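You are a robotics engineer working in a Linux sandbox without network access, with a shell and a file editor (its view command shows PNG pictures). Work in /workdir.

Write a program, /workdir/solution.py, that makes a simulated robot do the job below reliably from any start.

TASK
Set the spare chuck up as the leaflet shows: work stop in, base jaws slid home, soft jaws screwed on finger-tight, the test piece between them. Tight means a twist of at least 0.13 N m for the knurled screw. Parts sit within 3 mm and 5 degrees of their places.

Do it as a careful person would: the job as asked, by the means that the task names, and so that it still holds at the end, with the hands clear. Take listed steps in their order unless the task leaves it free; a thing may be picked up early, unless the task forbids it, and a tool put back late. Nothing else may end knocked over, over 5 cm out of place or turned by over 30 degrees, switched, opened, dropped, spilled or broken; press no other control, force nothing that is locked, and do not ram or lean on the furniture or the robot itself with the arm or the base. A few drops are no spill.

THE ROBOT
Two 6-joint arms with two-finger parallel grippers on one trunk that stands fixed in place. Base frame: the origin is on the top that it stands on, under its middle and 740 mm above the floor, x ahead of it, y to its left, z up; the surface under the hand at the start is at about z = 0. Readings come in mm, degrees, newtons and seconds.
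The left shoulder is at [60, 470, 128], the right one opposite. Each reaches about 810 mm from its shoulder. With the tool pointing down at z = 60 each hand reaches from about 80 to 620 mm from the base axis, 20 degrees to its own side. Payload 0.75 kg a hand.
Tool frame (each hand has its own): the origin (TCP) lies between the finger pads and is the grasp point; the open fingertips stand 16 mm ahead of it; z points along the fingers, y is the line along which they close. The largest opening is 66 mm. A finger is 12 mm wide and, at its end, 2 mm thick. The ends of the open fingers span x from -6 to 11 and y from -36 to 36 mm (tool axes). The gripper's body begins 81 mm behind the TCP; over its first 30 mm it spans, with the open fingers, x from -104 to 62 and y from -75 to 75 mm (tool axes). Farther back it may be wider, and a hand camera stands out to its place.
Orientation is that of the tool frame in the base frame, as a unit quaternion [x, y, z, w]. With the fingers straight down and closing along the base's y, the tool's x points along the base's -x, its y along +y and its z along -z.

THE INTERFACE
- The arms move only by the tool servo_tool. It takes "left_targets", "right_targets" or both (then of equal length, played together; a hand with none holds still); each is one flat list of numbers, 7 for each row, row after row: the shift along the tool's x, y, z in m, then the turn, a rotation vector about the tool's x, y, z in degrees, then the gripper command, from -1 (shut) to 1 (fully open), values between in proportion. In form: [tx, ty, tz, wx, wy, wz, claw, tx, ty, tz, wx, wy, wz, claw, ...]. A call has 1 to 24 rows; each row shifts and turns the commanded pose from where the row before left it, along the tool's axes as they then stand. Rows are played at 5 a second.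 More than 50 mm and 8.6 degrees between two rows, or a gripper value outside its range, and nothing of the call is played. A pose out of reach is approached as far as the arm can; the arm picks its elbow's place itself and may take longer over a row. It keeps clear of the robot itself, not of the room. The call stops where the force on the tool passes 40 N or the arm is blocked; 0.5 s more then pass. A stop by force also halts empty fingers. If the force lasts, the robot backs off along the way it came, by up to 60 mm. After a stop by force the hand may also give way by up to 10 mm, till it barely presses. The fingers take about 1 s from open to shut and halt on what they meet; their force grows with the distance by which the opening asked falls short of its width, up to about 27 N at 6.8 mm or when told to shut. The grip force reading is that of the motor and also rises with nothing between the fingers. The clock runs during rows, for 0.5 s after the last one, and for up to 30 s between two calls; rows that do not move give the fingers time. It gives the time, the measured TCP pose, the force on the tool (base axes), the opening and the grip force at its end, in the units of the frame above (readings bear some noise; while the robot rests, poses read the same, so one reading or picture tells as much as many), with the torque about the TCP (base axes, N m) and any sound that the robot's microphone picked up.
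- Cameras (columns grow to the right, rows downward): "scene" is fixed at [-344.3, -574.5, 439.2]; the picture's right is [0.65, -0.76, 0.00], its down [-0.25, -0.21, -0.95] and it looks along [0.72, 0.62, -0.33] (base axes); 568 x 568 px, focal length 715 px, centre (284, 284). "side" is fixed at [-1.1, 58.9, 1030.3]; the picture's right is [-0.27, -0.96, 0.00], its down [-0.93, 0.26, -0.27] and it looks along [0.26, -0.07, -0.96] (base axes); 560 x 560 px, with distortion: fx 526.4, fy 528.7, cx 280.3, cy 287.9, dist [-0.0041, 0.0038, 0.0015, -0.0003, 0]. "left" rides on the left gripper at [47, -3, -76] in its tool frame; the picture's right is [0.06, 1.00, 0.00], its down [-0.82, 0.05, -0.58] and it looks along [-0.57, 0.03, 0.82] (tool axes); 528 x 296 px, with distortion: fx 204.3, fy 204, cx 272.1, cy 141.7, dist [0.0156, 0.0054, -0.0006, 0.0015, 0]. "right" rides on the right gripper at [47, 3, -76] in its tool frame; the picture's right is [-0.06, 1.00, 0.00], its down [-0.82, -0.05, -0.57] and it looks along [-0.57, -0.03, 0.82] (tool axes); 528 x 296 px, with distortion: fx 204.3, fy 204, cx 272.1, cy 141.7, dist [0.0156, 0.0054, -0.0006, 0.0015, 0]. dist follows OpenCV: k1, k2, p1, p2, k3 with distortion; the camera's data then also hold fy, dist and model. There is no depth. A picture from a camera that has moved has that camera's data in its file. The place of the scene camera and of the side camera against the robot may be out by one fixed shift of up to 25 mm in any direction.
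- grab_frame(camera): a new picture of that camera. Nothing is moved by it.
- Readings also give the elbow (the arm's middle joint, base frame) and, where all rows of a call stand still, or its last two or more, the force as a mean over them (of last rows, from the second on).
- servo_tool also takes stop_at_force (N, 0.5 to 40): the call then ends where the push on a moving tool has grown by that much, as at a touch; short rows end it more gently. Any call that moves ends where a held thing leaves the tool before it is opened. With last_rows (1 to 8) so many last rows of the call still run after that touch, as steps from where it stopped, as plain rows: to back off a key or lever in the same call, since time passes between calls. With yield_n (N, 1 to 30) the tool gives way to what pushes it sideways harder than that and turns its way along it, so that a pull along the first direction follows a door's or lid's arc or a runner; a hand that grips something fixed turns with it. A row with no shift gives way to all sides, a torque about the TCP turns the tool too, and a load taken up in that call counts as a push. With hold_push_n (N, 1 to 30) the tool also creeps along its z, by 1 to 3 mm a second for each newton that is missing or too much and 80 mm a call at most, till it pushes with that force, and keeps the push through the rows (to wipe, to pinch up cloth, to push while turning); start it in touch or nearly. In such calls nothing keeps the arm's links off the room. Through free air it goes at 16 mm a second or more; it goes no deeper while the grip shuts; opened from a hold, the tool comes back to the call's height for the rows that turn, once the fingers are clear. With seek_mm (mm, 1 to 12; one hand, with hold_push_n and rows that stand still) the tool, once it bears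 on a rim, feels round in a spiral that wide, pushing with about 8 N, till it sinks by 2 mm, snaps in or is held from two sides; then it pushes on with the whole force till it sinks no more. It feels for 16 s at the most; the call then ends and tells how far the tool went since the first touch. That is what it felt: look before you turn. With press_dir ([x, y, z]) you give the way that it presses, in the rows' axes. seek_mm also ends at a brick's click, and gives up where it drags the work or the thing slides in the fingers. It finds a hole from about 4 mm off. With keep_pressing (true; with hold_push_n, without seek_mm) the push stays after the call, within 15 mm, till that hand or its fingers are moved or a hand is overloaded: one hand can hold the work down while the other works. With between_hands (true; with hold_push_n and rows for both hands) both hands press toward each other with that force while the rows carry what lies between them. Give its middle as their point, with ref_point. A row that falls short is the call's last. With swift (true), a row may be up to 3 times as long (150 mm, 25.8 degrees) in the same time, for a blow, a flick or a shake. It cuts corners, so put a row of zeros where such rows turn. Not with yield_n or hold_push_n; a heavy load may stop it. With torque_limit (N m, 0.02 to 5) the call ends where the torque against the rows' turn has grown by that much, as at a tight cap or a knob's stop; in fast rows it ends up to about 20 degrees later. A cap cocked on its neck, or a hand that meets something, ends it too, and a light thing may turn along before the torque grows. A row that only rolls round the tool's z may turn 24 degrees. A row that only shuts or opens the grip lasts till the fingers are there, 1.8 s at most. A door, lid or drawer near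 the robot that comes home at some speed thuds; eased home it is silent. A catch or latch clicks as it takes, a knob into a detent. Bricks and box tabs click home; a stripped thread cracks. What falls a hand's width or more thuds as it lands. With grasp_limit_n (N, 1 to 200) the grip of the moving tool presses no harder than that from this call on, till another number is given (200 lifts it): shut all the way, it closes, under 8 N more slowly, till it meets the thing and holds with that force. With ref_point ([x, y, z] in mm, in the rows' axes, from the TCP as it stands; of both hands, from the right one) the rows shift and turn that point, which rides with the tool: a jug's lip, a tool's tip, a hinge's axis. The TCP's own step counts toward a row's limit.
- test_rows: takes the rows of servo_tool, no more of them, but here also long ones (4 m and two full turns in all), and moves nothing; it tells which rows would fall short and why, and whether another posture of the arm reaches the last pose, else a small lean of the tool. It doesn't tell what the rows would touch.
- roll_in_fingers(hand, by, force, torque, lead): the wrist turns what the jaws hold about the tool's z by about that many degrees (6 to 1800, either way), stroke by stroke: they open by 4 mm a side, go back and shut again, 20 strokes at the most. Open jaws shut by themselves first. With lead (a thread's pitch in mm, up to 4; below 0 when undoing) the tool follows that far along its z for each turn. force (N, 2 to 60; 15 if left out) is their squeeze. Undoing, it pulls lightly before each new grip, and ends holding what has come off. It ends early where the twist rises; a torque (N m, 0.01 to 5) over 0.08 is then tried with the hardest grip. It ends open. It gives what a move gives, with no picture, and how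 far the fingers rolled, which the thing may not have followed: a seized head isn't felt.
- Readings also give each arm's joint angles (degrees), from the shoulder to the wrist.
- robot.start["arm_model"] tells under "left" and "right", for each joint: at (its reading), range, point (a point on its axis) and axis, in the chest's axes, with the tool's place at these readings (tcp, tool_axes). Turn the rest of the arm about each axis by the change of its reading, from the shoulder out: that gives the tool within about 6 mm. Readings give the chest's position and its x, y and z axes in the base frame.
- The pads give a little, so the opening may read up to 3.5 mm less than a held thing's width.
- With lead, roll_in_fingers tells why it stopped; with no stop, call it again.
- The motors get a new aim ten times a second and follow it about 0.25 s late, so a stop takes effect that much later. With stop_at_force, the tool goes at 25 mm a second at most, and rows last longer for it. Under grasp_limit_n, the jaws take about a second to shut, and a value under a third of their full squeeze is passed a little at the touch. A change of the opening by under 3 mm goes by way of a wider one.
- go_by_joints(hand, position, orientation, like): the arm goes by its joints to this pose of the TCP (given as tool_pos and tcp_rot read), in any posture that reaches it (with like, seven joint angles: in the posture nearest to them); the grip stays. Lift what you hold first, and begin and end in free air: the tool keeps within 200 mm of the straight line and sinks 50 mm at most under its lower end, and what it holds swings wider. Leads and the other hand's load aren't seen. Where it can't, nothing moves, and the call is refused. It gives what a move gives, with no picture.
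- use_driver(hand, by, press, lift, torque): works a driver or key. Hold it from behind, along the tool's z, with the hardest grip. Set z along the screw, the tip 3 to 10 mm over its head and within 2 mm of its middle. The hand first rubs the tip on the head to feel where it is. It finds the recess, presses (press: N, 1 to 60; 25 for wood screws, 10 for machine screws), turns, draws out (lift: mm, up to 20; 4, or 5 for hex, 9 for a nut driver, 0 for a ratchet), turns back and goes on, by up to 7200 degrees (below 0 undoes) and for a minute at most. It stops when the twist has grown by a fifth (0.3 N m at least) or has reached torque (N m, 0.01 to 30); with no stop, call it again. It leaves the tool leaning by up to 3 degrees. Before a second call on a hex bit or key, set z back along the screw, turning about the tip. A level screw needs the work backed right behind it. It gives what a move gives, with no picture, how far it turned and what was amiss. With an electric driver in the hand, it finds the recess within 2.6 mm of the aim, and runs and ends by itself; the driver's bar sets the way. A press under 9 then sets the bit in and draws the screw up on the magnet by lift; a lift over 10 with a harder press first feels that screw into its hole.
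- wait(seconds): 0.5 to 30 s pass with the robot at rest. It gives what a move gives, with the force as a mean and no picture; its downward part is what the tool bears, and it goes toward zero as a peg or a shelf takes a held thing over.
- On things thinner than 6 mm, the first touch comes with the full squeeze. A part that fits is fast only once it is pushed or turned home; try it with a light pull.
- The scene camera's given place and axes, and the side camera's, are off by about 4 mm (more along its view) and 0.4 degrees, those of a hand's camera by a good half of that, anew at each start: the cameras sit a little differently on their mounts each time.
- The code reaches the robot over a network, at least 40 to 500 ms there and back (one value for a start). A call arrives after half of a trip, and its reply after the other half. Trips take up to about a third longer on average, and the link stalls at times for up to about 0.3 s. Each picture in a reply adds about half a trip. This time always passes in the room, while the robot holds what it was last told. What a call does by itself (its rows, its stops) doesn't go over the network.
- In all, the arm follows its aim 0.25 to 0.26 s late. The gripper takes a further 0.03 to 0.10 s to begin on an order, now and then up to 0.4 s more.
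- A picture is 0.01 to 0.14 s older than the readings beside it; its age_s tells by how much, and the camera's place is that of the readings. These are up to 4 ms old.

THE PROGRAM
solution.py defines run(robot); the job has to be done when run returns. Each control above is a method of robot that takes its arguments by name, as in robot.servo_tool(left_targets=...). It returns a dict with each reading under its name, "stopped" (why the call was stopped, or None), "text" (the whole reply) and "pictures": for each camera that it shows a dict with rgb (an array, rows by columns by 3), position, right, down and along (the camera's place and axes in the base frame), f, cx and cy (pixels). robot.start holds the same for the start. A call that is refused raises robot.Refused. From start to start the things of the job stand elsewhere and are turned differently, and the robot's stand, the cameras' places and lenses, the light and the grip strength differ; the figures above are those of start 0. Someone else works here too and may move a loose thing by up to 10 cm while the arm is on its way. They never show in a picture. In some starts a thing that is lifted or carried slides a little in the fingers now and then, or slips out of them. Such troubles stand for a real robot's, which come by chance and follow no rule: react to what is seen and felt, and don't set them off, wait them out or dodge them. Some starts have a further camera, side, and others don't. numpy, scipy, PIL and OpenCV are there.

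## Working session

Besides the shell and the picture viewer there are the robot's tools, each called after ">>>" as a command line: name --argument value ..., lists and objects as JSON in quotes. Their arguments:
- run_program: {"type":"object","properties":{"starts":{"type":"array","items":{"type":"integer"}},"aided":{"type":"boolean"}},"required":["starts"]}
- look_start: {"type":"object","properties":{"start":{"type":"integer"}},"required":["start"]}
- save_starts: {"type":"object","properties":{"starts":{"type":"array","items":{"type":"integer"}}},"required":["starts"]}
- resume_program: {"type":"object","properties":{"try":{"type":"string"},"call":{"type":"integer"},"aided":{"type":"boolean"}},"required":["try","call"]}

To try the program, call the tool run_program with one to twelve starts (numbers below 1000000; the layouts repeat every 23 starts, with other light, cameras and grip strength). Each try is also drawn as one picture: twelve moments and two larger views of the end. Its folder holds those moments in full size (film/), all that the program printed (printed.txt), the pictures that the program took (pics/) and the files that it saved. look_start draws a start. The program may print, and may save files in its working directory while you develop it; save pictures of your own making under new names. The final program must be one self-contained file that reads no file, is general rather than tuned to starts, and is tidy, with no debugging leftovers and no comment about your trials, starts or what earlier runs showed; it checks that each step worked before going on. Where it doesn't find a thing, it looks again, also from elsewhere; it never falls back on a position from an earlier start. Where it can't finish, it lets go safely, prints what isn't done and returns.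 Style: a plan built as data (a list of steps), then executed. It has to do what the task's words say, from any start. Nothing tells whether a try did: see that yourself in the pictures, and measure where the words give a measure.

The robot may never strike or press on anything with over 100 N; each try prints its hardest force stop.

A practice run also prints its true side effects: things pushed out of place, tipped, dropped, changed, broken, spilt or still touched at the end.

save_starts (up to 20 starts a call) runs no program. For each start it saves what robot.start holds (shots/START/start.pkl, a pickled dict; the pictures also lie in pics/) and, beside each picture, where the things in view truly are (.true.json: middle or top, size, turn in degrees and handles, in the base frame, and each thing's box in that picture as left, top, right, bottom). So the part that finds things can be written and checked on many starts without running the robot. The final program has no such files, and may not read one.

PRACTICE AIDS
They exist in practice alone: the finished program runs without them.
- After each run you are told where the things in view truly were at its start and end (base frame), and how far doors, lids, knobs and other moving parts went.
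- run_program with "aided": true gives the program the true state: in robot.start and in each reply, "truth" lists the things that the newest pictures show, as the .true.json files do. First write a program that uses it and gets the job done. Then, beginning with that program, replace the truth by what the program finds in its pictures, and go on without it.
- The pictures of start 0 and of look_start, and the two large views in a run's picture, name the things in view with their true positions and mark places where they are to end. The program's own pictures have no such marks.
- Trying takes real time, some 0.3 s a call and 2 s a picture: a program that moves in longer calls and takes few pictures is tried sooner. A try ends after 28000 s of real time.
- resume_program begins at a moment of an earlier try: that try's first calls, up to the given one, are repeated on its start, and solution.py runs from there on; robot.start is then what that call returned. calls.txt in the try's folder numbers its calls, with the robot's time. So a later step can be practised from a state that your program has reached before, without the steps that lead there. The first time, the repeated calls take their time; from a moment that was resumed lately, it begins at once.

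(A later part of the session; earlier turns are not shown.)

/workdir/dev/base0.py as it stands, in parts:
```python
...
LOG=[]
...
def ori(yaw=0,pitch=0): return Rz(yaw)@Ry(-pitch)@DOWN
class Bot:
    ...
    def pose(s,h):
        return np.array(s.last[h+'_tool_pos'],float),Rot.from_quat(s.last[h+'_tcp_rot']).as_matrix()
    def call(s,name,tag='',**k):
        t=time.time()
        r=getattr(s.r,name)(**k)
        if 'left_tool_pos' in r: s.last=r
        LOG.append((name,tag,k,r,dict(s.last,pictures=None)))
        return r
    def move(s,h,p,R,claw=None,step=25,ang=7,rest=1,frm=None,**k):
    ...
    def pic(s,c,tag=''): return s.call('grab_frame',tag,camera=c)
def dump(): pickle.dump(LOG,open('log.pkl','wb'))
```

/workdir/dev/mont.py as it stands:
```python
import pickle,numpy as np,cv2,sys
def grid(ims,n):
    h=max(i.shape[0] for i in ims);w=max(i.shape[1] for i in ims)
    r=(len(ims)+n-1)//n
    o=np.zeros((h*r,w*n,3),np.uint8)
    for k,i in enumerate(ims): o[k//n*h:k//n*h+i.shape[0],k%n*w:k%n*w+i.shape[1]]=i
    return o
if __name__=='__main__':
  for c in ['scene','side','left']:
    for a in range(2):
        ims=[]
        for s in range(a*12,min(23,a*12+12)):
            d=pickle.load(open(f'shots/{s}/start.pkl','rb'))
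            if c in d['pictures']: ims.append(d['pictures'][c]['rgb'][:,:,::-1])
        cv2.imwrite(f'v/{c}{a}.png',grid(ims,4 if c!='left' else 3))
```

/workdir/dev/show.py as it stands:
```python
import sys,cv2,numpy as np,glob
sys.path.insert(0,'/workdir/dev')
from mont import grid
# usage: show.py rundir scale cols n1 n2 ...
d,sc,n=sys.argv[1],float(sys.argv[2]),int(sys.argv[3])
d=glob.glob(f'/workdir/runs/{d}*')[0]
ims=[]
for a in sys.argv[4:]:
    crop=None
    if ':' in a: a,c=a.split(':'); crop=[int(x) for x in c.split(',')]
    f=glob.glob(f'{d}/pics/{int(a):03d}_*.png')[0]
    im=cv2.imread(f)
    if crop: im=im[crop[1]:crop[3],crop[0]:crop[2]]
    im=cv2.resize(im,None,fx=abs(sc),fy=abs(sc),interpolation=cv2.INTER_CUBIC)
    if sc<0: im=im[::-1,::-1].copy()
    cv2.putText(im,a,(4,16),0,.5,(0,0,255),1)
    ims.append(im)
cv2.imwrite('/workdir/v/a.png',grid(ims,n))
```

View /workdir/v/a.png

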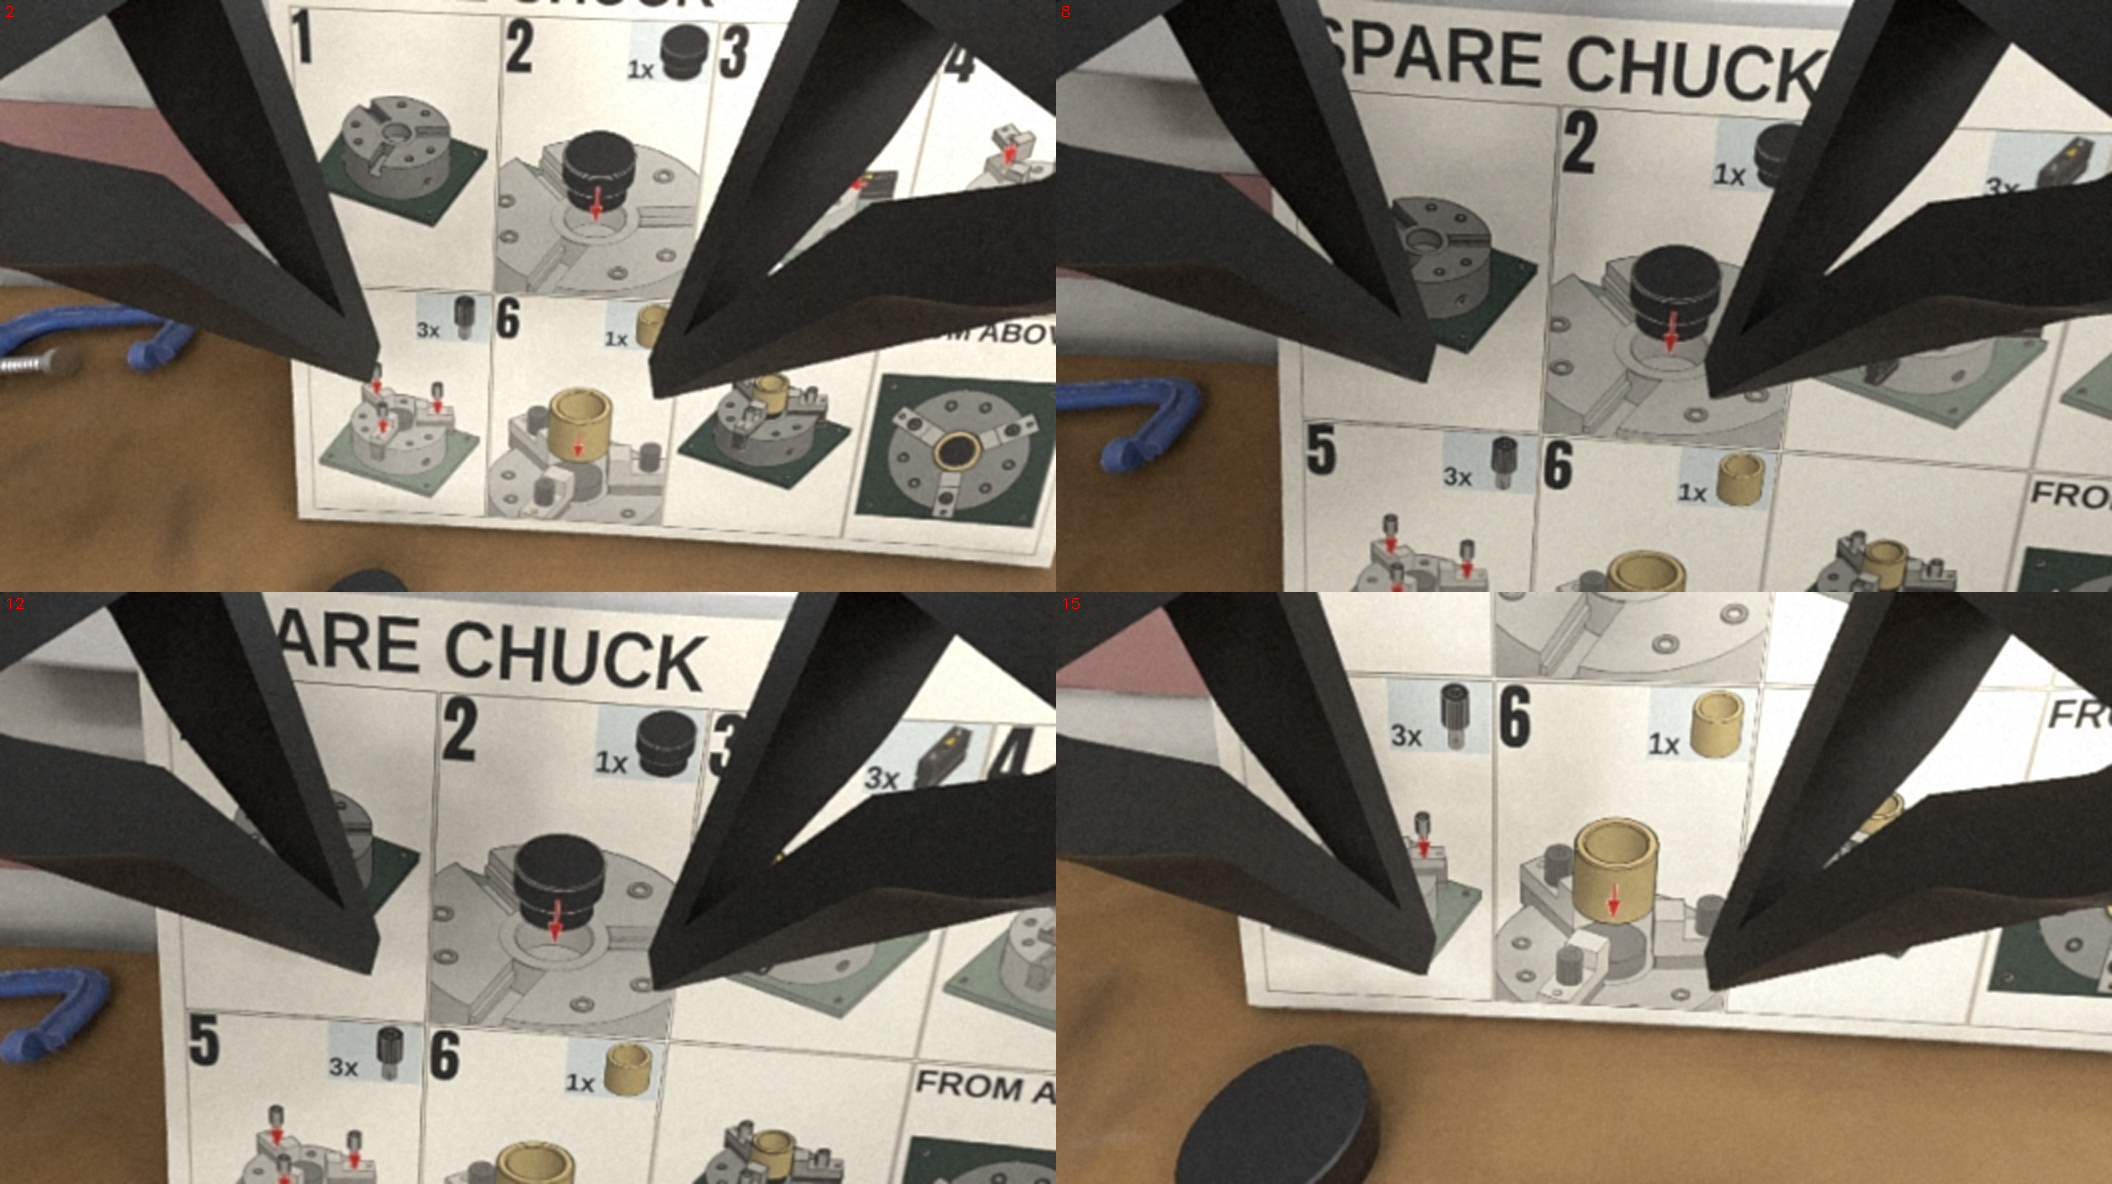

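```bash
cd /workdir; cat > dev/kin.py <<'E'
import numpy as np
from scipy.spatial.transform import Rotation as Rot
def Rz(a):
    c,s=np.cos(np.radians(a)),np.sin(np.radians(a)); return np.array([[c,-s,0],[s,c,0],[0,0,1.]])
def Ry(a):
    c,s=np.cos(np.radians(a)),np.sin(np.radians(a)); return np.array([[c,0,s],[0,1.,0],[-s,0,c]])
def Rx(a):
    c,s=np.cos(np.radians(a)),np.sin(np.radians(a)); return np.array([[1.,0,0],[0,c,-s],[0,s,c]])
SIGN={'left':np.array([-1,1,1,-1,1,-1.]),'right':np.ones(6)}
SH={'left':np.array([60,470,128.]),'right':np.array([60,-470,128.])}
UP=np.array([59.55,0,300]);FORE=300.;TOOL=199.8
LO=np.array([-175,-104,2,-175,-105,-175.]);HI=np.array([175,70,178,175,126,175.])
def jread(h,r): return np.delete(np.array(r[h+'_joint angles'],float),2)*SIGN[h]
def fk(h,q):
    R=Rz(q[0])@Ry(q[1]); p=SH[h]+R@UP; R=R@Ry(q[2]); p=p+R[:,2]*FORE
    R=R@Rz(q[3])@Ry(q[4])@Rz(q[5]); return p+R[:,2]*TOOL,R
def ik(h,p,R):
    w=np.array(p,float)-R[:,2]*TOOL-SH[h]; q1=np.degrees(np.arctan2(w[1],w[0])); r=np.hypot(w[0],w[1]); d=np.linalg.norm(w)
    L=np.linalg.norm(UP); a0=np.degrees(np.arctan2(UP[0],UP[2]))
    c=(d*d-L*L-FORE**2)/(2*L*FORE)
    if abs(c)>1: return None
    e=np.arccos(c); s=np.arctan2(r,w[2])-np.arctan2(FORE*np.sin(e),L+FORE*np.cos(e))
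    q2=np.degrees(s)-a0; q3=np.degrees(e)+a0
    M=(Rz(q1)@Ry(q2+q3)).T@R
    q5=np.degrees(np.arccos(np.clip(M[2,2],-1,1))); q4=np.degrees(np.arctan2(M[1,2],M[0,2])); q6=np.degrees(np.arctan2(M[2,1],-M[2,0]))
    return np.array([q1,q2,q3,q4,q5,q6])
E
python3 - <<'E'
import sys;sys.path.insert(0,'dev')
from kin import *
import pickle
E=[]
for s in range(23):
    d=pickle.load(open(f'shots/{s}/start.pkl','rb'))
    for h in SH:
        m=d['arm_model'][h]; q=np.delete(m['at'],2)*SIGN[h]
        p,R=fk(h,q)
        E.append([*(p-m['tcp']-[0,0,128]),*(p-d[h+'_tool_pos']),np.abs(R.T-m['tool_axes']).max(),*(ik(h,d[h+'_tool_pos'],Rot.from_quat(d[h+'_tcp_rot']).as_matrix())-q)])
np.set_printoptions(precision=3,suppress=True,linewidth=200)
print(np.mean(E,0),np.std(E,0),sep='\n')
E
python3 dev/show.py 003 1.5 2 22 24 26 29
```

```text
[-0.082 -0.003 -0.091 -0.067 -0.022 -0.111  0.001  0.006 -0.03   0.031 -0.004 -0.039 -0.015]
[0.027 0.037 0.036 0.143 0.148 0.11  0.    0.031 0.08  0.142 0.062 0.095 0.055]
```

View /workdir/v/a.png

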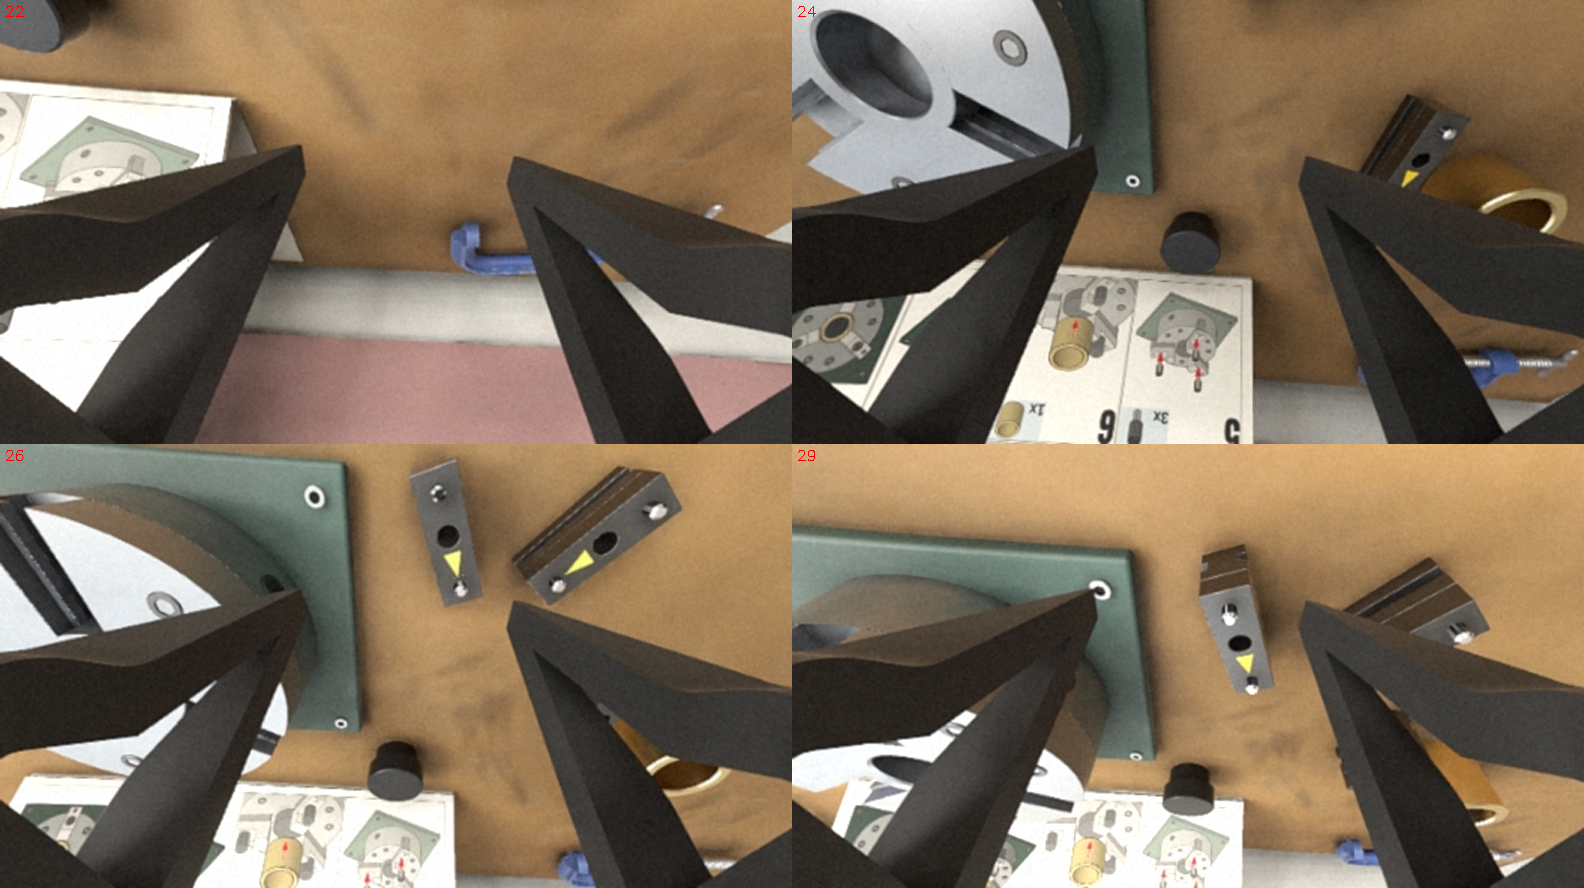

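```bash
cd /workdir; cat > dev/e2.py <<'E'
def run(robot):
    b=Bot(robot)
    np.set_printoptions(precision=2,suppress=True,linewidth=200)
    def go(h,p,R,**k):
        q=ik(h,p,R)
        if q is None or q[2]<22: print('unreach',p); return False
        b.move(h,p,R,**k); LOG[-1]+=(q,); return True
    try:
        print(b.call('test_rows',left_targets=[0,0,0,0,0,0,1])['text'])
        print(b.call('test_rows',left_targets=[0,-.5,0,0,0,0,1])['text'])
        h='left'
        go(h,[290,30,150],ori(-30,0))
        q0=ik(h,*b.cmd[h])
        for j in range(6):
            for d in [3,2.5,2,1.5,1,.5,0,-.5,-1,-3,-2.5,-2,-1.5,-1,-.5,0]:
                q=q0.copy(); q[j]+=d
                go(h,*fk(h,q))
        go(h,[250,300,200],ori(0,0))
        h='right'
        for p,R in [([400,-150,220],ori(20,20)),([490,-90,200],ori(20,25)),([480,-30,200],ori(35,30)),([430,-110,130],ori(10,20)),([430,-40,130],ori(20,25))]:
            if go(h,p,R): b.pic(h)
    finally: dump()
E
cat dev/base0.py dev/kin.py dev/e2.py > solution.py
```

```text
(no output)
```

>>> run_program --starts '[0]'

```text
start 0: the program ran to its end; ended at 123 s after 110 calls; force stops 0; side effects: none; picture: runs/004_start0/film.png
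truly, at the start (base frame, mm): work stop middle [418.0, 185.0, 17.0], turned -116.0 degrees; base jaw middle [218.0, 205.0, 21.0], turned -159.0 degrees; soft jaw middle [186.0, -137.0, 15.0], turned -27.0 degrees; base jaw middle [217.0, 273.0, 21.0], turned 140.0 degrees; soft jaw middle [282.0, -127.0, 15.0], turned -6.0 degrees; base jaw middle [330.0, 320.0, 21.0], turned 170.0 degrees; soft jaw middle [252.0, -280.0, 15.0], turned -1.0 degrees; test piece middle [361.0, 384.0, 24.0], turned -95.0 degrees; knurled screw middle [377.0, -195.0, 25.0], turned -93.0 degrees; knurled screw middle [374.0, -245.0, 25.0], turned -93.0 degrees; knurled screw middle [372.0, -294.0, 25.0], turned -93.0 degrees; screw holder middle [374.0, -245.0, 12.0], turned -93.0 degrees; parts bin middle [535.0, -440.0, 63.0], turned -90.0 degrees; leaflet middle [570.0, 34.0, 133.0], turned -90.0 degrees
truly, at the end (base frame, mm): work stop middle [418.0, 185.0, 17.0], turned -116.0 degrees; base jaw middle [218.0, 205.0, 21.0], turned -159.0 degrees; soft jaw middle [186.0, -137.0, 15.0], turned -27.0 degrees; base jaw middle [217.0, 273.0, 21.0], turned 140.0 degrees; soft jaw middle [282.0, -127.0, 15.0], turned -6.0 degrees; base jaw middle [330.0, 320.0, 21.0], turned 170.0 degrees; soft jaw middle [252.0, -280.0, 15.0], turned -1.0 degrees; test piece middle [361.0, 384.0, 24.0], turned -95.0 degrees; knurled screw middle [377.0, -195.0, 25.0], turned -93.0 degrees; knurled screw middle [374.0, -245.0, 25.0], turned -93.0 degrees; knurled screw middle [372.0, -294.0, 25.0], turned -93.0 degrees; leaflet middle [570.0, 34.0, 133.0], turned -90.0 degrees; screw holder middle [374.0, -245.0, 12.0], turned -93.0 degrees; parts bin middle [535.0, -440.0, 63.0], turned -90.0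 degrees; g clamp middle [595.0, 490.0, 13.0], turned -80.0 degrees
1] [62.3, 28.6, 0.0, 63.7, 0.0, 87.6, 30.1] []
left t 97.0 goal [290.  30. 150.] err [0.4 1.1 1.3] [ 0.1 -0.1 -0.2] F [-0.5, -0.1, 0.8] [62.3, 28.6, 0.0, 63.7, -0.1, 87.7, 31.0] []
left t 98.2 goal [290.  30. 150.] err [0.6 0.6 1.4] [-0.2 -0.2 -0.4] F [1.0, -1.8, 0.5] [62.3, 28.6, 0.0, 63.7, -0.1, 87.5, 31.4] []
left t 99.3 goal [290.  30. 150.] err [0.2 0.6 1.4] [-0.1 -0.1 -0.1] F [-1.0, 2.5, -0.8] [62.3, 28.6, 0.0, 63.7, 0.0, 87.6, 32.1] []
left t 100.4 goal [290.  30. 150.] err [1.  0.9 0.6] [-0.1 -0.3 -0.3] F [1.0, -2.3, 2.1] [62.3, 28.6, 0.0, 63.8, -0.2, 87.4, 32.5] []
left t 101.5 goal [290.  30. 150.] err [0.5 0.9 0.7] [-0.1 -0.2 -0.5] F [-2.1, 2.9, -2.2] [62.3, 28.6, 0.0, 63.8, -0.1, 87.5, 32.8] []
left t 102.6 goal [290.  30. 150.] err [0.4 0.4 0.3] [-0.2 -0.2 -0.3] F [0.6, -2.8, 0.5] [62.3, 28.6, 0.0, 63.9, 0.0, 87.4, 35.0] []
left t 103.7 goal [290.  30. 150.] err [0.6 1.4 0.5] [ 0.1 -0.1  0.2] F [-1.3, 2.5, -1.5] [62.3, 28.6, 0.0, 63.8, -0.1, 87.6, 35.0] []
left t 104.8 goal [290.  30. 150.] err [0.7 0.9 0.4] [-0.1 -0.2  0.5] F [0.5, -1.1, 0.6] [62.3, 28.6, 0.0, 63.9, -0.1, 87.5, 34.7] []
left t 105.9 goal [290.  30. 150.] err [0.6 0.9 0.3] [-0.  -0.1  0.1] F [1.8, -1.3, 0.0] [62.3, 28.6, 0.0, 63.9, -0.1, 87.5, 33.9] []
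left t 107.0 goal [290.  30. 150.] err [0.5 0.9 0.2] [-0.  -0.1  0.3] F [0.1, 0.0, 0.8] [62.3, 28.6, 0.0, 63.9, -0.1, 87.4, 33.6] []
left t 108.1 goal [290.  30. 150.] err [0.4 0.9 0.1] [-0.  -0.1  0.2] F [1.1, -2.6, 1.2] [62.3, 28.6, 0.0, 63.9, 0.0, 87.4, 33.0] []
left t 109.2 goal [290.  30. 150.] err [ 0.4  0.9 -0. ] [-0.  -0.1  0.3] F [1.5, -2.4, 0.9] [62.3, 28.6, 0.0, 64.0, 0.0, 87.4, 32.6] []
left t 112.5 goal [250. 300. 200.] err [ 1.  -1.8 -1.1] [-0.2  0.1 -0.1] F [2.0, -2.2, 0.2] [41.8, -19.1, 0.0, 115.3, 0.2, 83.7, 41.7] []
right t 115.0 goal [ 400. -150.  220.] err [-2.1 -2.5  0.4] [-0.6  0.3 -0.2] F [-2.3, -2.7, -0.7] [47.2, 8.7, 0.0, 82.7, -9.9, 71.6, 29.0] []
right t 117.2 goal [490. -90. 200.] err [-2.9  0.5  1.2] [-0.1 -0.   0.2] F [-4.6, -4.2, -3.1] [45.3, 28.5, 0.0, 57.9, -11.1, 71.2, 26.7] []
right t 119.0 goal [480. -30. 200.] err [-0.7 -3.5 -0.6] [-0.7  0.3 -0.3] F [-4.1, -5.4, -2.0] [48.5, 32.3, 0.0, 53.2, -7.8, 66.1, 15.0] []
right t 121.2 goal [ 430. -110.  130.] err [  0.1   0.6 -13. ] [-1.3  1.1  0. ] F [4.4, 4.3, 0.6] [49.1, 23.9, 0.0, 80.0, -14.2, 62.7, 43.8] []
right t 123.0 goal [430. -40. 130.] err [ 0.  -3.3 -0.1] [-0.6 -0.1 -0.6] F [-2.5, -4.0, -0.7] [54.1, 29.3, 0.0, 70.2, -16.3, 61.0, 39.9] []
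```

```bash
cd /workdir; head -8 runs/004_start0/printed.txt | cut -c1-600; python3 - <<'E'
import sys;sys.path.insert(0,'dev')
from kin import *
import pickle
np.set_printoptions(precision=2,suppress=True,linewidth=200,floatmode='fixed',sign=' ')
L=pickle.load(open('runs/004_start0/log.pkl','rb'))
h='left';q0=None
def jac(h,q):
    p,R=fk(h,q);J=np.zeros((6,6))
    for j in range(6):
        d=q.copy();d[j]+=.01;p2,R2=fk(h,d);J[:3,j]=(p2-p)/1000/np.radians(.01);J[3:,j]=Rot.from_matrix(R2@R.T).as_rotvec()/np.radians(.01)
    return J
k=0
for l in L[:100]:
    if len(l)<6: continue
    r=l[3];qc=l[5]
    if q0 is None:q0=qc
    q=ik(h,r[h+'_tool_pos'],Rot.from_quat(r[h+'_tcp_rot']).as_matrix())
    tau=jac(h,q).T@np.r_[r[h+'_contact_force'],r[h+'_ft_torque']]
    if k<82: print(k,(qc-q0)[(k-1)//16%6].round(1),q-q0,'tau',tau)
    k+=1
E
python3 dev/show.py 004 -2 2 $(ls runs/004_start0/pics/*right.png | sed 's/.*\///;s/_.*//' | tail -4)
```

```text
every row is in reach
left hand would fall short: row 1 (row 1: the arm is stretched; short by 485.0 mm and 0.0 degrees; no clear posture reaches the last pose from here)
left t 2.2 goal [290.  30. 150.] err [ -0.6  -0.7 -12.3] [1.6 0.8 0.2] F [2.9, -6.0, 1.2] [62.5, 30.5, 0.0, 63.1, 0.0, 88.1, 32.6] []
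left t 3.5 goal [312.7  42.6 150. ] err [ -1.8  -1.2 -11.9] [ 1.5  0.7 -0.2] F [3.0, -5.6, 0.8] [59.7, 30.3, 0.0, 63.3, -0.1, 88.0, 32.5] []
left t 4.6 goal [309.   40.5 150. ] err [  1.7   0.7 -11.8] [1.3 0.6 0.3] F [3.1, -4.7, 0.7] [59.7, 30.3, 0.0, 63.4, -0.1, 87.9, 32.5] []
left t 5.7 goal [305.2  38.3 150. ] err [  1.4   0.7 -12.4] [1.3 0.6 0.3] F [3.8, -5.6, 0.8] [60.3, 30.2, 0.0, 63.6, -0.1, 87.7, 32.5] []
left t 6.8 goal [301.4  36.2 150. ] err [  1.7   0.7 -12.2] [1.3 0.5 0.3] F [2.9, -5.4, -0.4] [60.8, 30.2, 0.0, 63.6, -0.1, 87.7, 32.5] []
left t 8.0 goal [297.6  34.1 150. ] err [  1.1   1.5 -12.1] [1.5 0.7 0.3] F [2.0, 0.0, -1.9] [61.3, 30.1, 0.0, 63.8, -0.1, 87.8, 32.5] []
0 0.0 [-0.13  1.71 -0.49  0.08  0.56 -0.34] tau [-0.07 -0.41 -1.68  0.00 -1.20 -0.03]
1 3.0 [ 2.69  1.52 -0.25  0.13  0.35 -0.13] tau [-0.12 -0.21 -1.50 -0.06 -1.14  0.00]
2 2.5 [ 2.66  1.41 -0.07  0.13  0.13 -0.16] tau [ 0.12 -0.17 -1.31  0.07 -0.99  0.03]
3 2.0 [ 2.13  1.38  0.08  0.13 -0.00 -0.22] tau [ 0.26 -0.18 -1.57  0.06 -1.19  0.00]
4 1.5 [ 1.63  1.34  0.12  0.20 -0.07 -0.15] tau [-0.08  0.38 -1.10 -0.02 -1.10  0.02]
5 1.0 [ 1.15  1.30  0.17  0.11  0.16 -0.15] tau [ 0.87  0.82  0.21  0.34 -0.34 -0.00]
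6 0.5 [ 0.68  1.23  0.19  0.19  0.13 -0.14] tau [ 0.14 -0.10 -0.79  0.06 -0.57  0.01]
7 0.0 [ 0.33  1.19  0.26  0.03 -0.08 -0.13] tau [ 0.28  0.39 -0.57  0.13 -0.64  0.03]
8 -0.5 [-0.29  1.15  0.12  0.10  0.19 -0.03] tau [ 0.04  0.36  0.60 -0.01  0.27 -0.05]
9 -1.0 [-0.85  1.03  0.19  0.18  0.01 -0.01] tau [ 0.25  0.39 -0.82  0.10 -0.85  0.03]
10 -3.0 [-2.94  1.05  0.15  0.32  0.04 -0.07] tau [ 0.45  0.56  0.22  0.18 -0.13 -0.00]
11 -2.5 [-2.65  0.94  0.26  0.25 -0.05 -0.14] tau [-0.43 -0.23 -1.17 -0.16 -0.87  0.00]
12 -2.0 [-2.18  1.05  0.00  0.17  0.17 -0.03] tau [-0.15  0.83  0.35 -0.05 -0.18  0.02]
13 -1.5 [-1.53  0.94  0.18  0.02 -0.06  0.16] tau [ 0.04  0.07 -1.04  0.05 -0.89  0.03]
14 -1.0 [-1.13  0.97  0.05  0.11  0.11  0.19] tau [-0.51 -0.35 -1.16 -0.24 -0.81  0.00]
15 -0.5 [-0.72  0.89  0.19  0.19 -0.02  0.12] tau [-0.16 -0.19 -0.97 -0.06 -0.72  0.01]
16 0.0 [-0.22  0.91  0.09  0.20  0.07  0.04] tau [ 0.22 -0.14 -1.13  0.03 -0.87 -0.01]
17 3.0 [-0.13  2.08  0.04  0.15  0.08  0.02] tau [-0.06 -0.28  0.47  0.02  0.59 -0.01]
18 2.5 [-0.04  2.09  0.04  0.07  0.15  0.11] tau [ 0.29  0.17  0.27  0.11  0.17  0.00]
19 2.0 [-0.02  2.09  0.02  0.07  0.17  0.14] tau [ 0.31 -0.32 -0.18  0.11  0.03 -0.04]
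20 1.5 [-0.01  2.10  0.00  0.07  0.17  0.15] tau [-0.28  0.34  0.16 -0.13 -0.02 -0.01]
21 1.0 [-0.01  2.10 -0.03  0.07  0.21  0.15] tau [ 0.07  0.34 -0.47  0.03 -0.61  0.01]
22 0.5 [ 0.05  1.94  0.16  0.08  0.02  0.31] tau [-0.18  0.39 -0.81 -0.10 -0.95  0.00]
23 0.0 [ 0.00  1.34  0.23  0.10 -0.10  0.27] tau [ 0.22 -0.18 -1.32  0.10 -1.03 -0.03]
24 -0.5 [ 0.01  0.77  0.14  0.05 -0.02  0.27] tau [-0.22 -0.08 -1.54 -0.04 -1.24  0.02]
25 -1.0 [ 0.02  0.64  0.20  0.05  0.05  0.29] tau [-0.29  1.07  0.78 -0.06  0.05  0.05]
26 -3.0 [ 0.01 -1.37  0.06  0.12  0.26  0.27] tau [-0.20  0.42 -0.26 -0.10 -0.49  0.02]
27 -2.5 [ 0.04 -1.43  0.09  0.06 -0.12  0.31] tau [ 0.10 -0.33 -1.33  0.00 -0.91  0.01]
28 -2.0 [ 0.05 -1.45  0.09  0.06 -0.10  0.31] tau [ 0.36  0.37 -0.38  0.15 -0.55  0.01]
29 -1.5 [ 0.05 -1.37  0.09  0.05 -0.01  0.21] tau [ 0.07 -0.54 -1.03  0.04 -0.56 -0.01]
30 -1.0 [ 0.03 -1.41  0.19 -0.03 -0.16  0.30] tau [-0.30  0.19  0.61 -0.09  0.42 -0.01]
31 -0.5 [ 0.04 -1.50  0.34 -0.03 -0.22  0.20] tau [ 0.41 -0.45  0.38  0.15  0.57  0.02]
32 0.0 [ 0.04 -0.96  0.30  0.03 -0.14  0.30] tau [ 0.22  0.22  0.89  0.02  0.59 -0.03]
33 3.0 [ 0.05 -0.92  3.13  0.08 -0.10  0.31] tau [-0.06 -0.02  0.51 -0.00  0.40  0.02]
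34 2.5 [ 0.04 -0.86  3.17  0.16 -0.11  0.30] tau [ 0.44  0.68  1.60  0.14  0.99  0.00]
35 2.0 [ 0.04 -0.85  2.70  0.18 -0.14  0.30] tau [-0.06  0.18  1.15 -0.00  0.90 -0.01]
36 1.5 [ 0.07 -0.73  1.84  0.12  0.03  0.33] tau [-0.12  0.66  1.44 -0.01  0.84 -0.01]
37 1.0 [ 0.01 -0.80  1.84  0.21 -0.14  0.16] tau [ 0.15  1.09  1.72  0.13  0.95  0.03]
38 0.5 [ 0.08 -0.68  1.34  0.06 -0.09  0.35] tau [ 0.31  0.02  0.92  0.16  0.90 -0.01]
39 0.0 [ 0.06 -0.70  0.29  0.09  0.16  0.21] tau [ 0.14  0.60  1.59  0.05  0.99 -0.02]
40 -0.5 [ 0.05 -0.63 -0.03  0.10  0.26  0.21] tau [ 0.07  0.72  1.54  0.04  1.02  0.00]
41 -1.0 [ 0.02 -0.58 -0.29  0.12 -0.01  0.17] tau [-0.03  0.35  0.85  0.02  0.62  0.01]
42 -3.0 [ 0.05 -0.72 -2.24  0.12 -0.12  0.32] tau [-0.14  0.40  0.88 -0.07  0.62 -0.04]
43 -2.5 [ 0.08 -0.66 -2.20 -0.04 -0.22  0.35] tau [-0.41 -0.46 -0.80 -0.14 -0.41 -0.02]
44 -2.0 [ 0.02 -0.60 -1.95  0.11 -0.21  0.28] tau [ 0.18 -0.20 -0.38  0.03 -0.23 -0.03]
45 -1.5 [ 0.02 -0.69 -1.30  0.17 -0.36  0.29] tau [-0.36 -0.62 -0.20 -0.19  0.09 -0.01]
46 -1.0 [ 0.01 -0.62 -1.15  0.15 -0.09  0.28] tau [-0.08 -0.15  0.03 -0.06  0.03 -0.00]
47 -0.5 [ 0.07 -0.63 -0.52  0.05 -0.15  0.34] tau [ 0.12 -0.13  0.12  0.01  0.08 -0.04]
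48 0.0 [ 0.02 -0.65  0.29  0.19 -0.28  0.28] tau [-0.02 -0.45 -0.19 -0.02  0.08 -0.00]
49 3.0 [ 0.06 -0.58  0.28  2.86 -0.32  0.32] tau [ 0.03 -0.59 -0.53  0.00 -0.19  0.02]
50 2.5 [ 0.03 -0.55  0.22  2.61 -0.05  0.09] tau [ 0.03  0.45  0.74  0.03  0.33  0.02]
51 2.0 [ 0.03 -0.60  0.33  2.29 -0.12  0.09] tau [ 0.32 -0.20  0.20  0.11  0.27 -0.05]
52 1.5 [ 0.04 -0.56  0.26  1.64 -0.12  0.10] tau [-0.21  0.07 -0.25 -0.05 -0.21 -0.01]
53 1.0 [-0.01 -0.56  0.27  1.48 -0.13 -0.06] tau [ 0.14  0.06  0.40  0.05  0.29 -0.03]
54 0.5 [ 0.00 -0.55  0.30  0.75 -0.13  0.10] tau [-0.22 -0.13 -0.28 -0.08 -0.12  0.01]
55 0.0 [ 0.01 -0.45  0.14  0.50  0.01  0.12] tau [ 0.23 -0.26  0.32  0.12  0.42 -0.01]
56 -0.5 [ 0.02 -0.55  0.30 -0.23 -0.17  0.05] tau [ 0.29  0.06  0.12  0.11  0.09  0.02]
57 -1.0 [ 0.03 -0.50  0.26 -0.96 -0.12  0.08] tau [-0.07 -0.29  0.12  0.02  0.32  0.03]
58 -3.0 [ 0.01 -0.44  0.18 -2.66 -0.09  0.02] tau [-0.13  0.92  1.35 -0.00  0.65 -0.03]
59 -2.5 [ 0.05 -0.42  0.11 -2.66 -0.04  0.07] tau [-0.12  0.57  1.61 -0.04  1.04  0.02]
60 -2.0 [ 0.03 -0.47  0.13 -1.94  0.10  0.12] tau [-0.11  0.62  1.53 -0.00  0.94  0.01]
61 -1.5 [ 0.02 -0.43  0.06 -1.78  0.13  0.11] tau [-0.07  0.44  0.92 -0.04  0.55 -0.03]
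62 -1.0 [ 0.01 -0.44  0.12 -0.96 -0.04  0.06] tau [ 0.50 -0.38 -0.50  0.20 -0.15 -0.02]
63 -0.5 [ 0.05 -0.44  0.19 -0.96 -0.11  0.11] tau [-0.07  0.20  0.07 -0.05 -0.07 -0.02]
64 0.0 [ 0.01 -0.46  0.18 -0.31 -0.06  0.04] tau [-0.28  0.42  0.95 -0.14  0.53  0.02]
65 3.0 [ 0.02 -0.34 -0.00 -0.09  2.61  0.04] tau [ 0.21 -0.40 -0.61  0.06 -0.39  0.02]
66 2.5 [ 0.04 -0.42  0.17 -0.01  2.44  0.06] tau [-0.18 -0.36 -0.52 -0.11 -0.30 -0.03]
67 2.0 [ 0.05 -0.42  0.14 -0.00  2.30  0.06] tau [-0.23 -0.08  0.03 -0.09  0.15 -0.01]
68 1.5 [ 0.10 -0.37  0.20 -0.05  1.47  0.12] tau [ 0.24  0.17 -0.11  0.10 -0.13 -0.03]
69 1.0 [ 0.05 -0.39  0.23  0.03  1.38  0.07] tau [-0.28  0.09  0.57 -0.09  0.54 -0.03]
70 0.5 [ 0.02 -0.33  0.13  0.06  0.77  0.04] tau [ 0.09  0.41  0.67  0.04  0.44  0.01]
71 0.0 [ 0.06 -0.30  0.10  0.00  0.20  0.08] tau [-0.14 -0.25 -0.32 -0.08 -0.07 -0.00]
72 -0.5 [ 0.07 -0.32  0.16 -0.05 -0.56  0.09] tau [-0.40 -0.68 -0.83 -0.16 -0.27 -0.04]
73 -1.0 [ 0.09 -0.36  0.18 -0.05 -0.72  0.11] tau [-0.08 -0.04  0.98 -0.05  0.89 -0.01]
74 -3.0 [ 0.07 -0.29  0.07  0.04 -2.78  0.12] tau [ 0.21 -0.37 -0.30  0.04  0.03 -0.04]
75 -2.5 [ 0.03 -0.36  0.22  0.29 -2.92  0.03] tau [-0.13 -0.11 -0.24 -0.09 -0.20 -0.03]
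76 -2.0 [ 0.05 -0.39  0.29  0.11 -2.48  0.07] tau [ 0.33 -0.26 -0.31  0.09 -0.21 -0.00]
77 -1.5 [ 0.05 -0.33  0.25  0.17 -2.10  0.05] tau [-0.05  0.25 -0.08 -0.05 -0.28 -0.00]
78 -1.0 [ 0.06 -0.30  0.19  0.15 -1.58  0.07] tau [-0.04 -0.05  0.02 -0.05 -0.04 -0.00]
79 -0.5 [ 0.06 -0.25  0.20  0.22 -1.23  0.06] tau [-0.10 -0.07 -0.38 -0.12 -0.37 -0.03]
80 0.0 [ 0.05 -0.33  0.32  0.18 -0.31  0.06] tau [-0.22 -0.07  0.29 -0.15  0.21 -0.01]
81 3.0 [ 0.08 -0.19  0.09  0.00 -0.06  2.71] tau [ 0.31  0.37  0.84  0.10  0.48  0.01]
```

View /workdir/v/a.png

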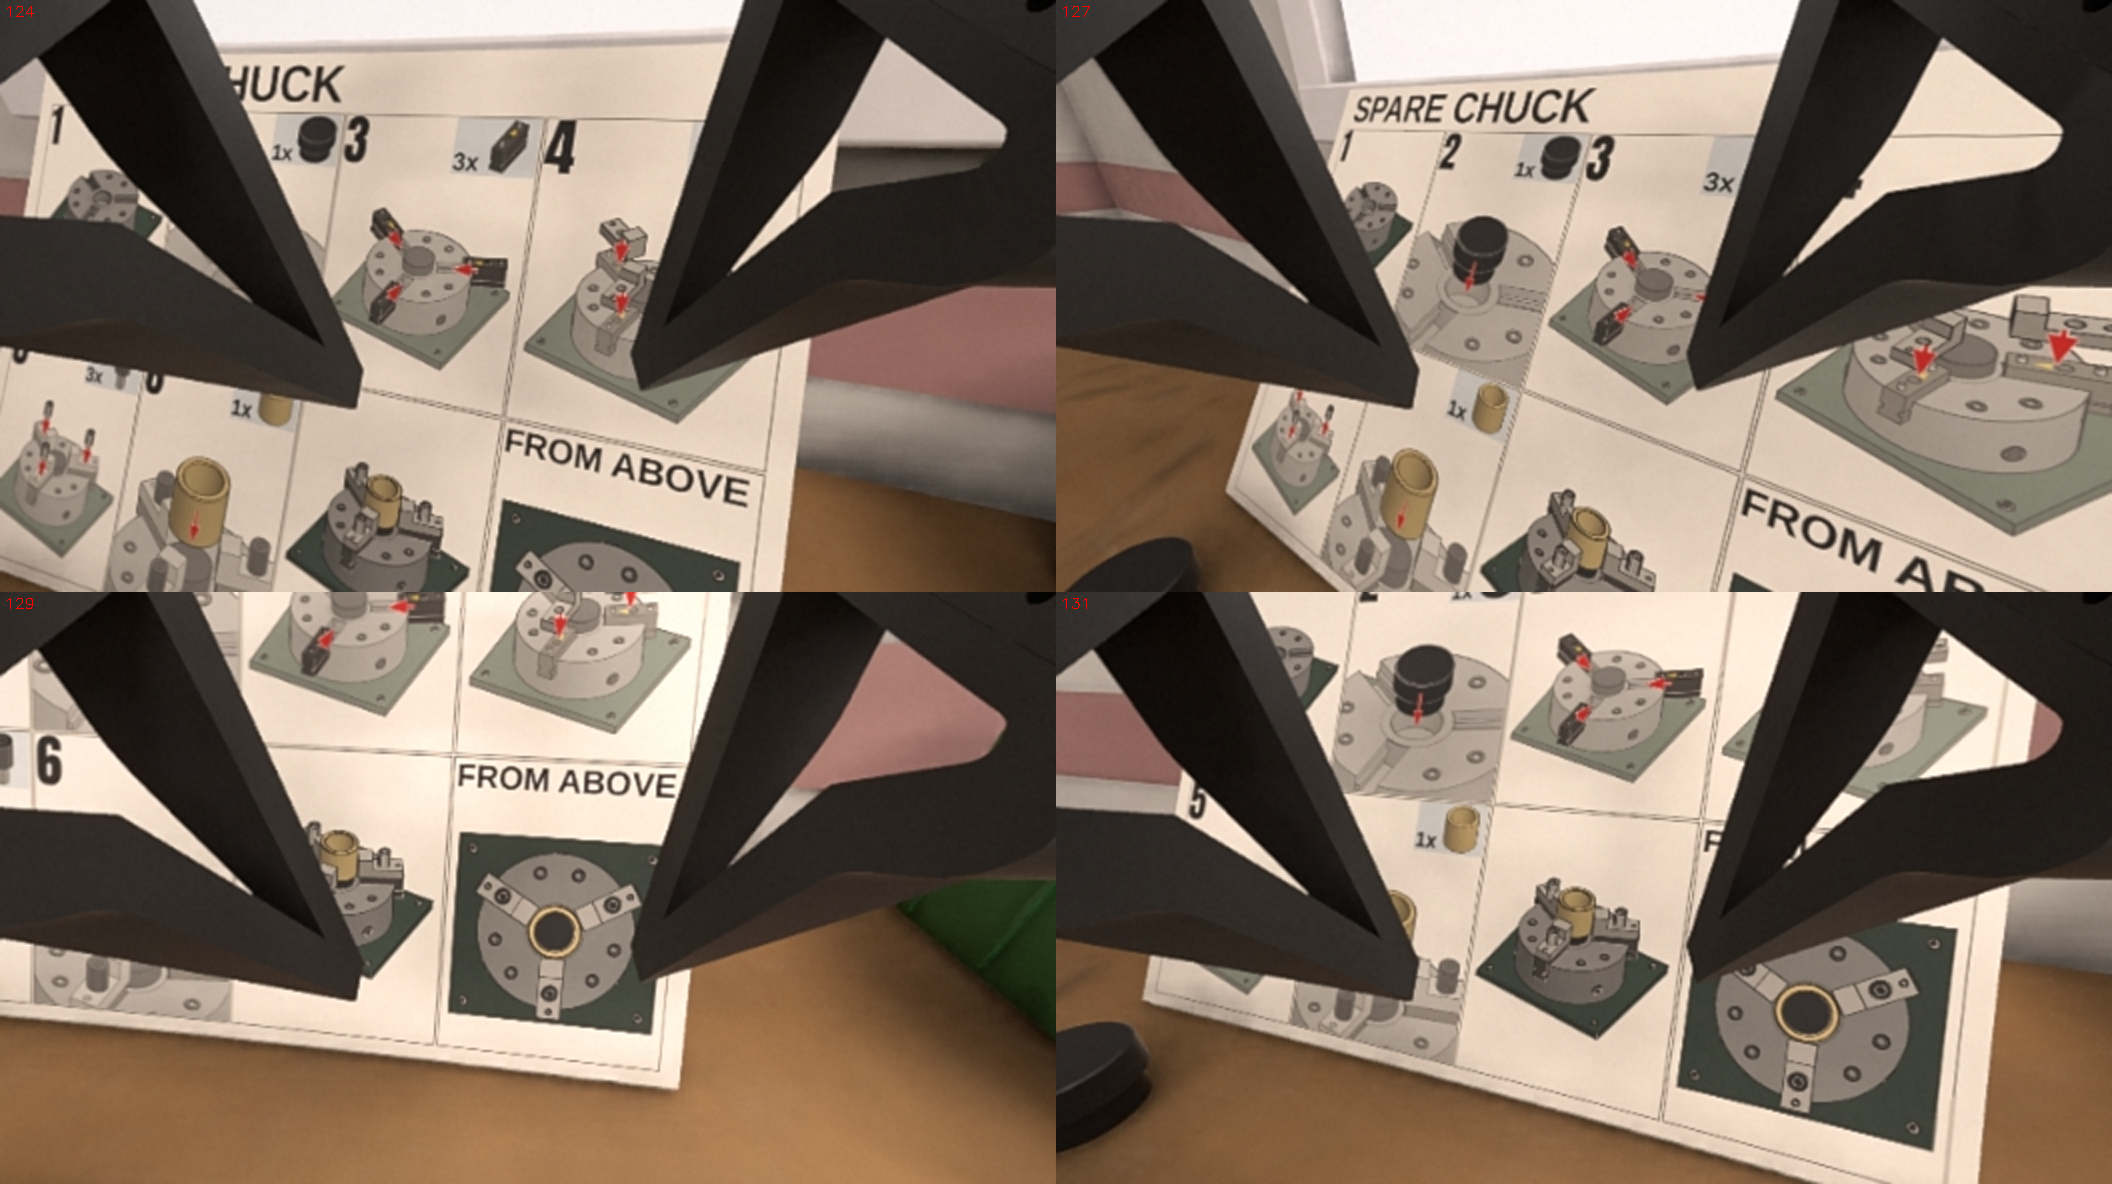

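```bash
cd /workdir; cat > dev/e3.py <<'E'
def run(robot):
    b=Bot(robot)
    np.set_printoptions(precision=2,suppress=True,linewidth=200)
    import builtins
    def go(h,p,R,fix=False,**k):
        q=ik(h,p,R)
        if q is None or q[2]<22 or abs(q[5])>170: print('unreach',p); return False
        p=np.array(p,float)
        b.move(h,p+[0,0,8 if fix else 0],R,**k); LOG[-1]+=(q,)
        if fix:
            for i in range(2): b.move(h,b.cmd[h][0]+p-b.pose(h)[0],R,**k)
        return True
    def rad(a,r,z): return [272+r*np.cos(np.radians(a)),48+r*np.sin(np.radians(a)),z]
    try:
        h='left'
        go('right',[250,-400,250],ori(0,0))
        for p,R in [([270,48,200],ori(0,-25)),([270,48,140],ori(0,-25)),([270,48,100],ori(0,-25)),([270,48,100],ori(0,0)),(rad(180,60,100),ori(0,0)),(rad(180,110,95),ori(0,0)),(rad(180,110,75),ori(0,20)),(rad(180,110,75),ori(-30,40)),(rad(180,60,120),ori(-60,0)),(rad(0,0,120),ori(-60,0)),(rad(60,60,100),ori(-120,0)),(rad(60,110,90),ori(-120,0)),(rad(60,110,80),ori(-120,30)),(rad(60,0,150),ori(-120,-20)),(rad(60,0,150),ori(-180,-20)),(rad(60,0,150),ori(-90,0)),(rad(60,0,150),ori(60,-20)),(rad(60,100,100),ori(60,0))]:
            if go(h,p,R): b.pic(h,'chuck')
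        go(h,[330,320,150],ori(0,0))
        for p,R in [([330,320,70],ori(-10,-30)),([330,320,65],ori(-10,10)),([330,310,75],ori(80,10)),([418,185,130],ori(0,0)),([410,185,65],ori(0,10)),([361,384,130],ori(0,0)),([361,384,80],ori(0,0))]:
            if go(h,p,R,fix=True): b.pic(h,'part')
        go(h,[330,320,100],ori(-10,0)); go(h,[330,320,36],ori(-10,0),fix=True,claw=.4); b.pic(h,'pre')
        b.move(h,*b.cmd[h],claw=-1); b.pic(h,'grip')
        go(h,[330,320,150],ori(-10,0)); b.pic(h,'grip')
        go(h,[230,0,220],ori(-90,0),fix=True); b.pic(h,'grip')
        h='right'
        for p,R in [([252,-280,130],ori(0,0)),([252,-280,60],ori(0,-30)),([252,-280,55],ori(0,10)),([252,-280,55],ori(90,10)),([252,-280,55],ori(150,10)),([374,-245,130],ori(0,0)),([374,-245,75],ori(0,-20)),([365,-245,70],ori(0,20))]:
            if go(h,p,R,fix=True): b.pic(h,'part')
        go(h,[230,-200,200],ori(90,0));go(h,[230,-65,165],ori(90,55),fix=True); b.pic(h,'other')
        go('left',[230,0,220],ori(-45,0),fix=True); b.pic(h,'other')
        go('left',[230,0,220],ori(0,0),fix=True); b.pic(h,'other')
        b.pic('scene');b.pic('side')
    finally: dump()
E
cat dev/base0.py dev/kin.py dev/e3.py > solution.py; sed -i "s/^        print(h,'t'.*$/        pass/" solution.py
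```

```text
(no output)
```

>>> run_program --starts '[0]' --aided true

```text
start 0: the program ran to its end; ended at 160 s after 126 calls; force stops 0; side effects: ck base2 is still touched; picture: runs/005_start0/film.png
truly, at the start (base frame, mm): work stop middle [418.0, 185.0, 17.0], turned -116.0 degrees; base jaw middle [218.0, 205.0, 21.0], turned -159.0 degrees; soft jaw middle [186.0, -137.0, 15.0], turned -27.0 degrees; base jaw middle [217.0, 273.0, 21.0], turned 140.0 degrees; soft jaw middle [282.0, -127.0, 15.0], turned -6.0 degrees; base jaw middle [330.0, 320.0, 21.0], turned 170.0 degrees; soft jaw middle [252.0, -280.0, 15.0], turned -1.0 degrees; test piece middle [361.0, 384.0, 24.0], turned -95.0 degrees; knurled screw middle [377.0, -195.0, 25.0], turned -93.0 degrees; knurled screw middle [374.0, -245.0, 25.0], turned -93.0 degrees; knurled screw middle [372.0, -294.0, 25.0], turned -93.0 degrees; screw holder middle [374.0, -245.0, 12.0], turned -93.0 degrees; parts bin middle [535.0, -440.0, 63.0], turned -90.0 degrees; leaflet middle [570.0, 34.0, 133.0], turned -90.0 degrees
truly, at the end (base frame, mm): work stop middle [418.0, 185.0, 17.0], turned -116.0 degrees; base jaw middle [218.0, 205.0, 21.0], turned -159.0 degrees; soft jaw middle [186.0, -137.0, 15.0], turned -27.0 degrees; base jaw middle [217.0, 273.0, 21.0], turned 140.0 degrees; soft jaw middle [282.0, -127.0, 15.0], turned -6.0 degrees; base jaw middle [226.0, -7.0, 206.0], turned 179.0 degrees; soft jaw middle [252.0, -280.0, 15.0], turned -1.0 degrees; test piece middle [361.0, 384.0, 24.0], turned -95.0 degrees; knurled screw middle [377.0, -195.0, 25.0], turned -93.0 degrees; knurled screw middle [374.0, -245.0, 25.0], turned -93.0 degrees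; knurled screw middle [372.0, -294.0, 25.0], turned -93.0 degrees; screw holder middle [374.0, -245.0, 12.0], turned -93.0 degrees; leaflet middle [570.0, 34.0, 133.0], turned -90.0 degrees
```

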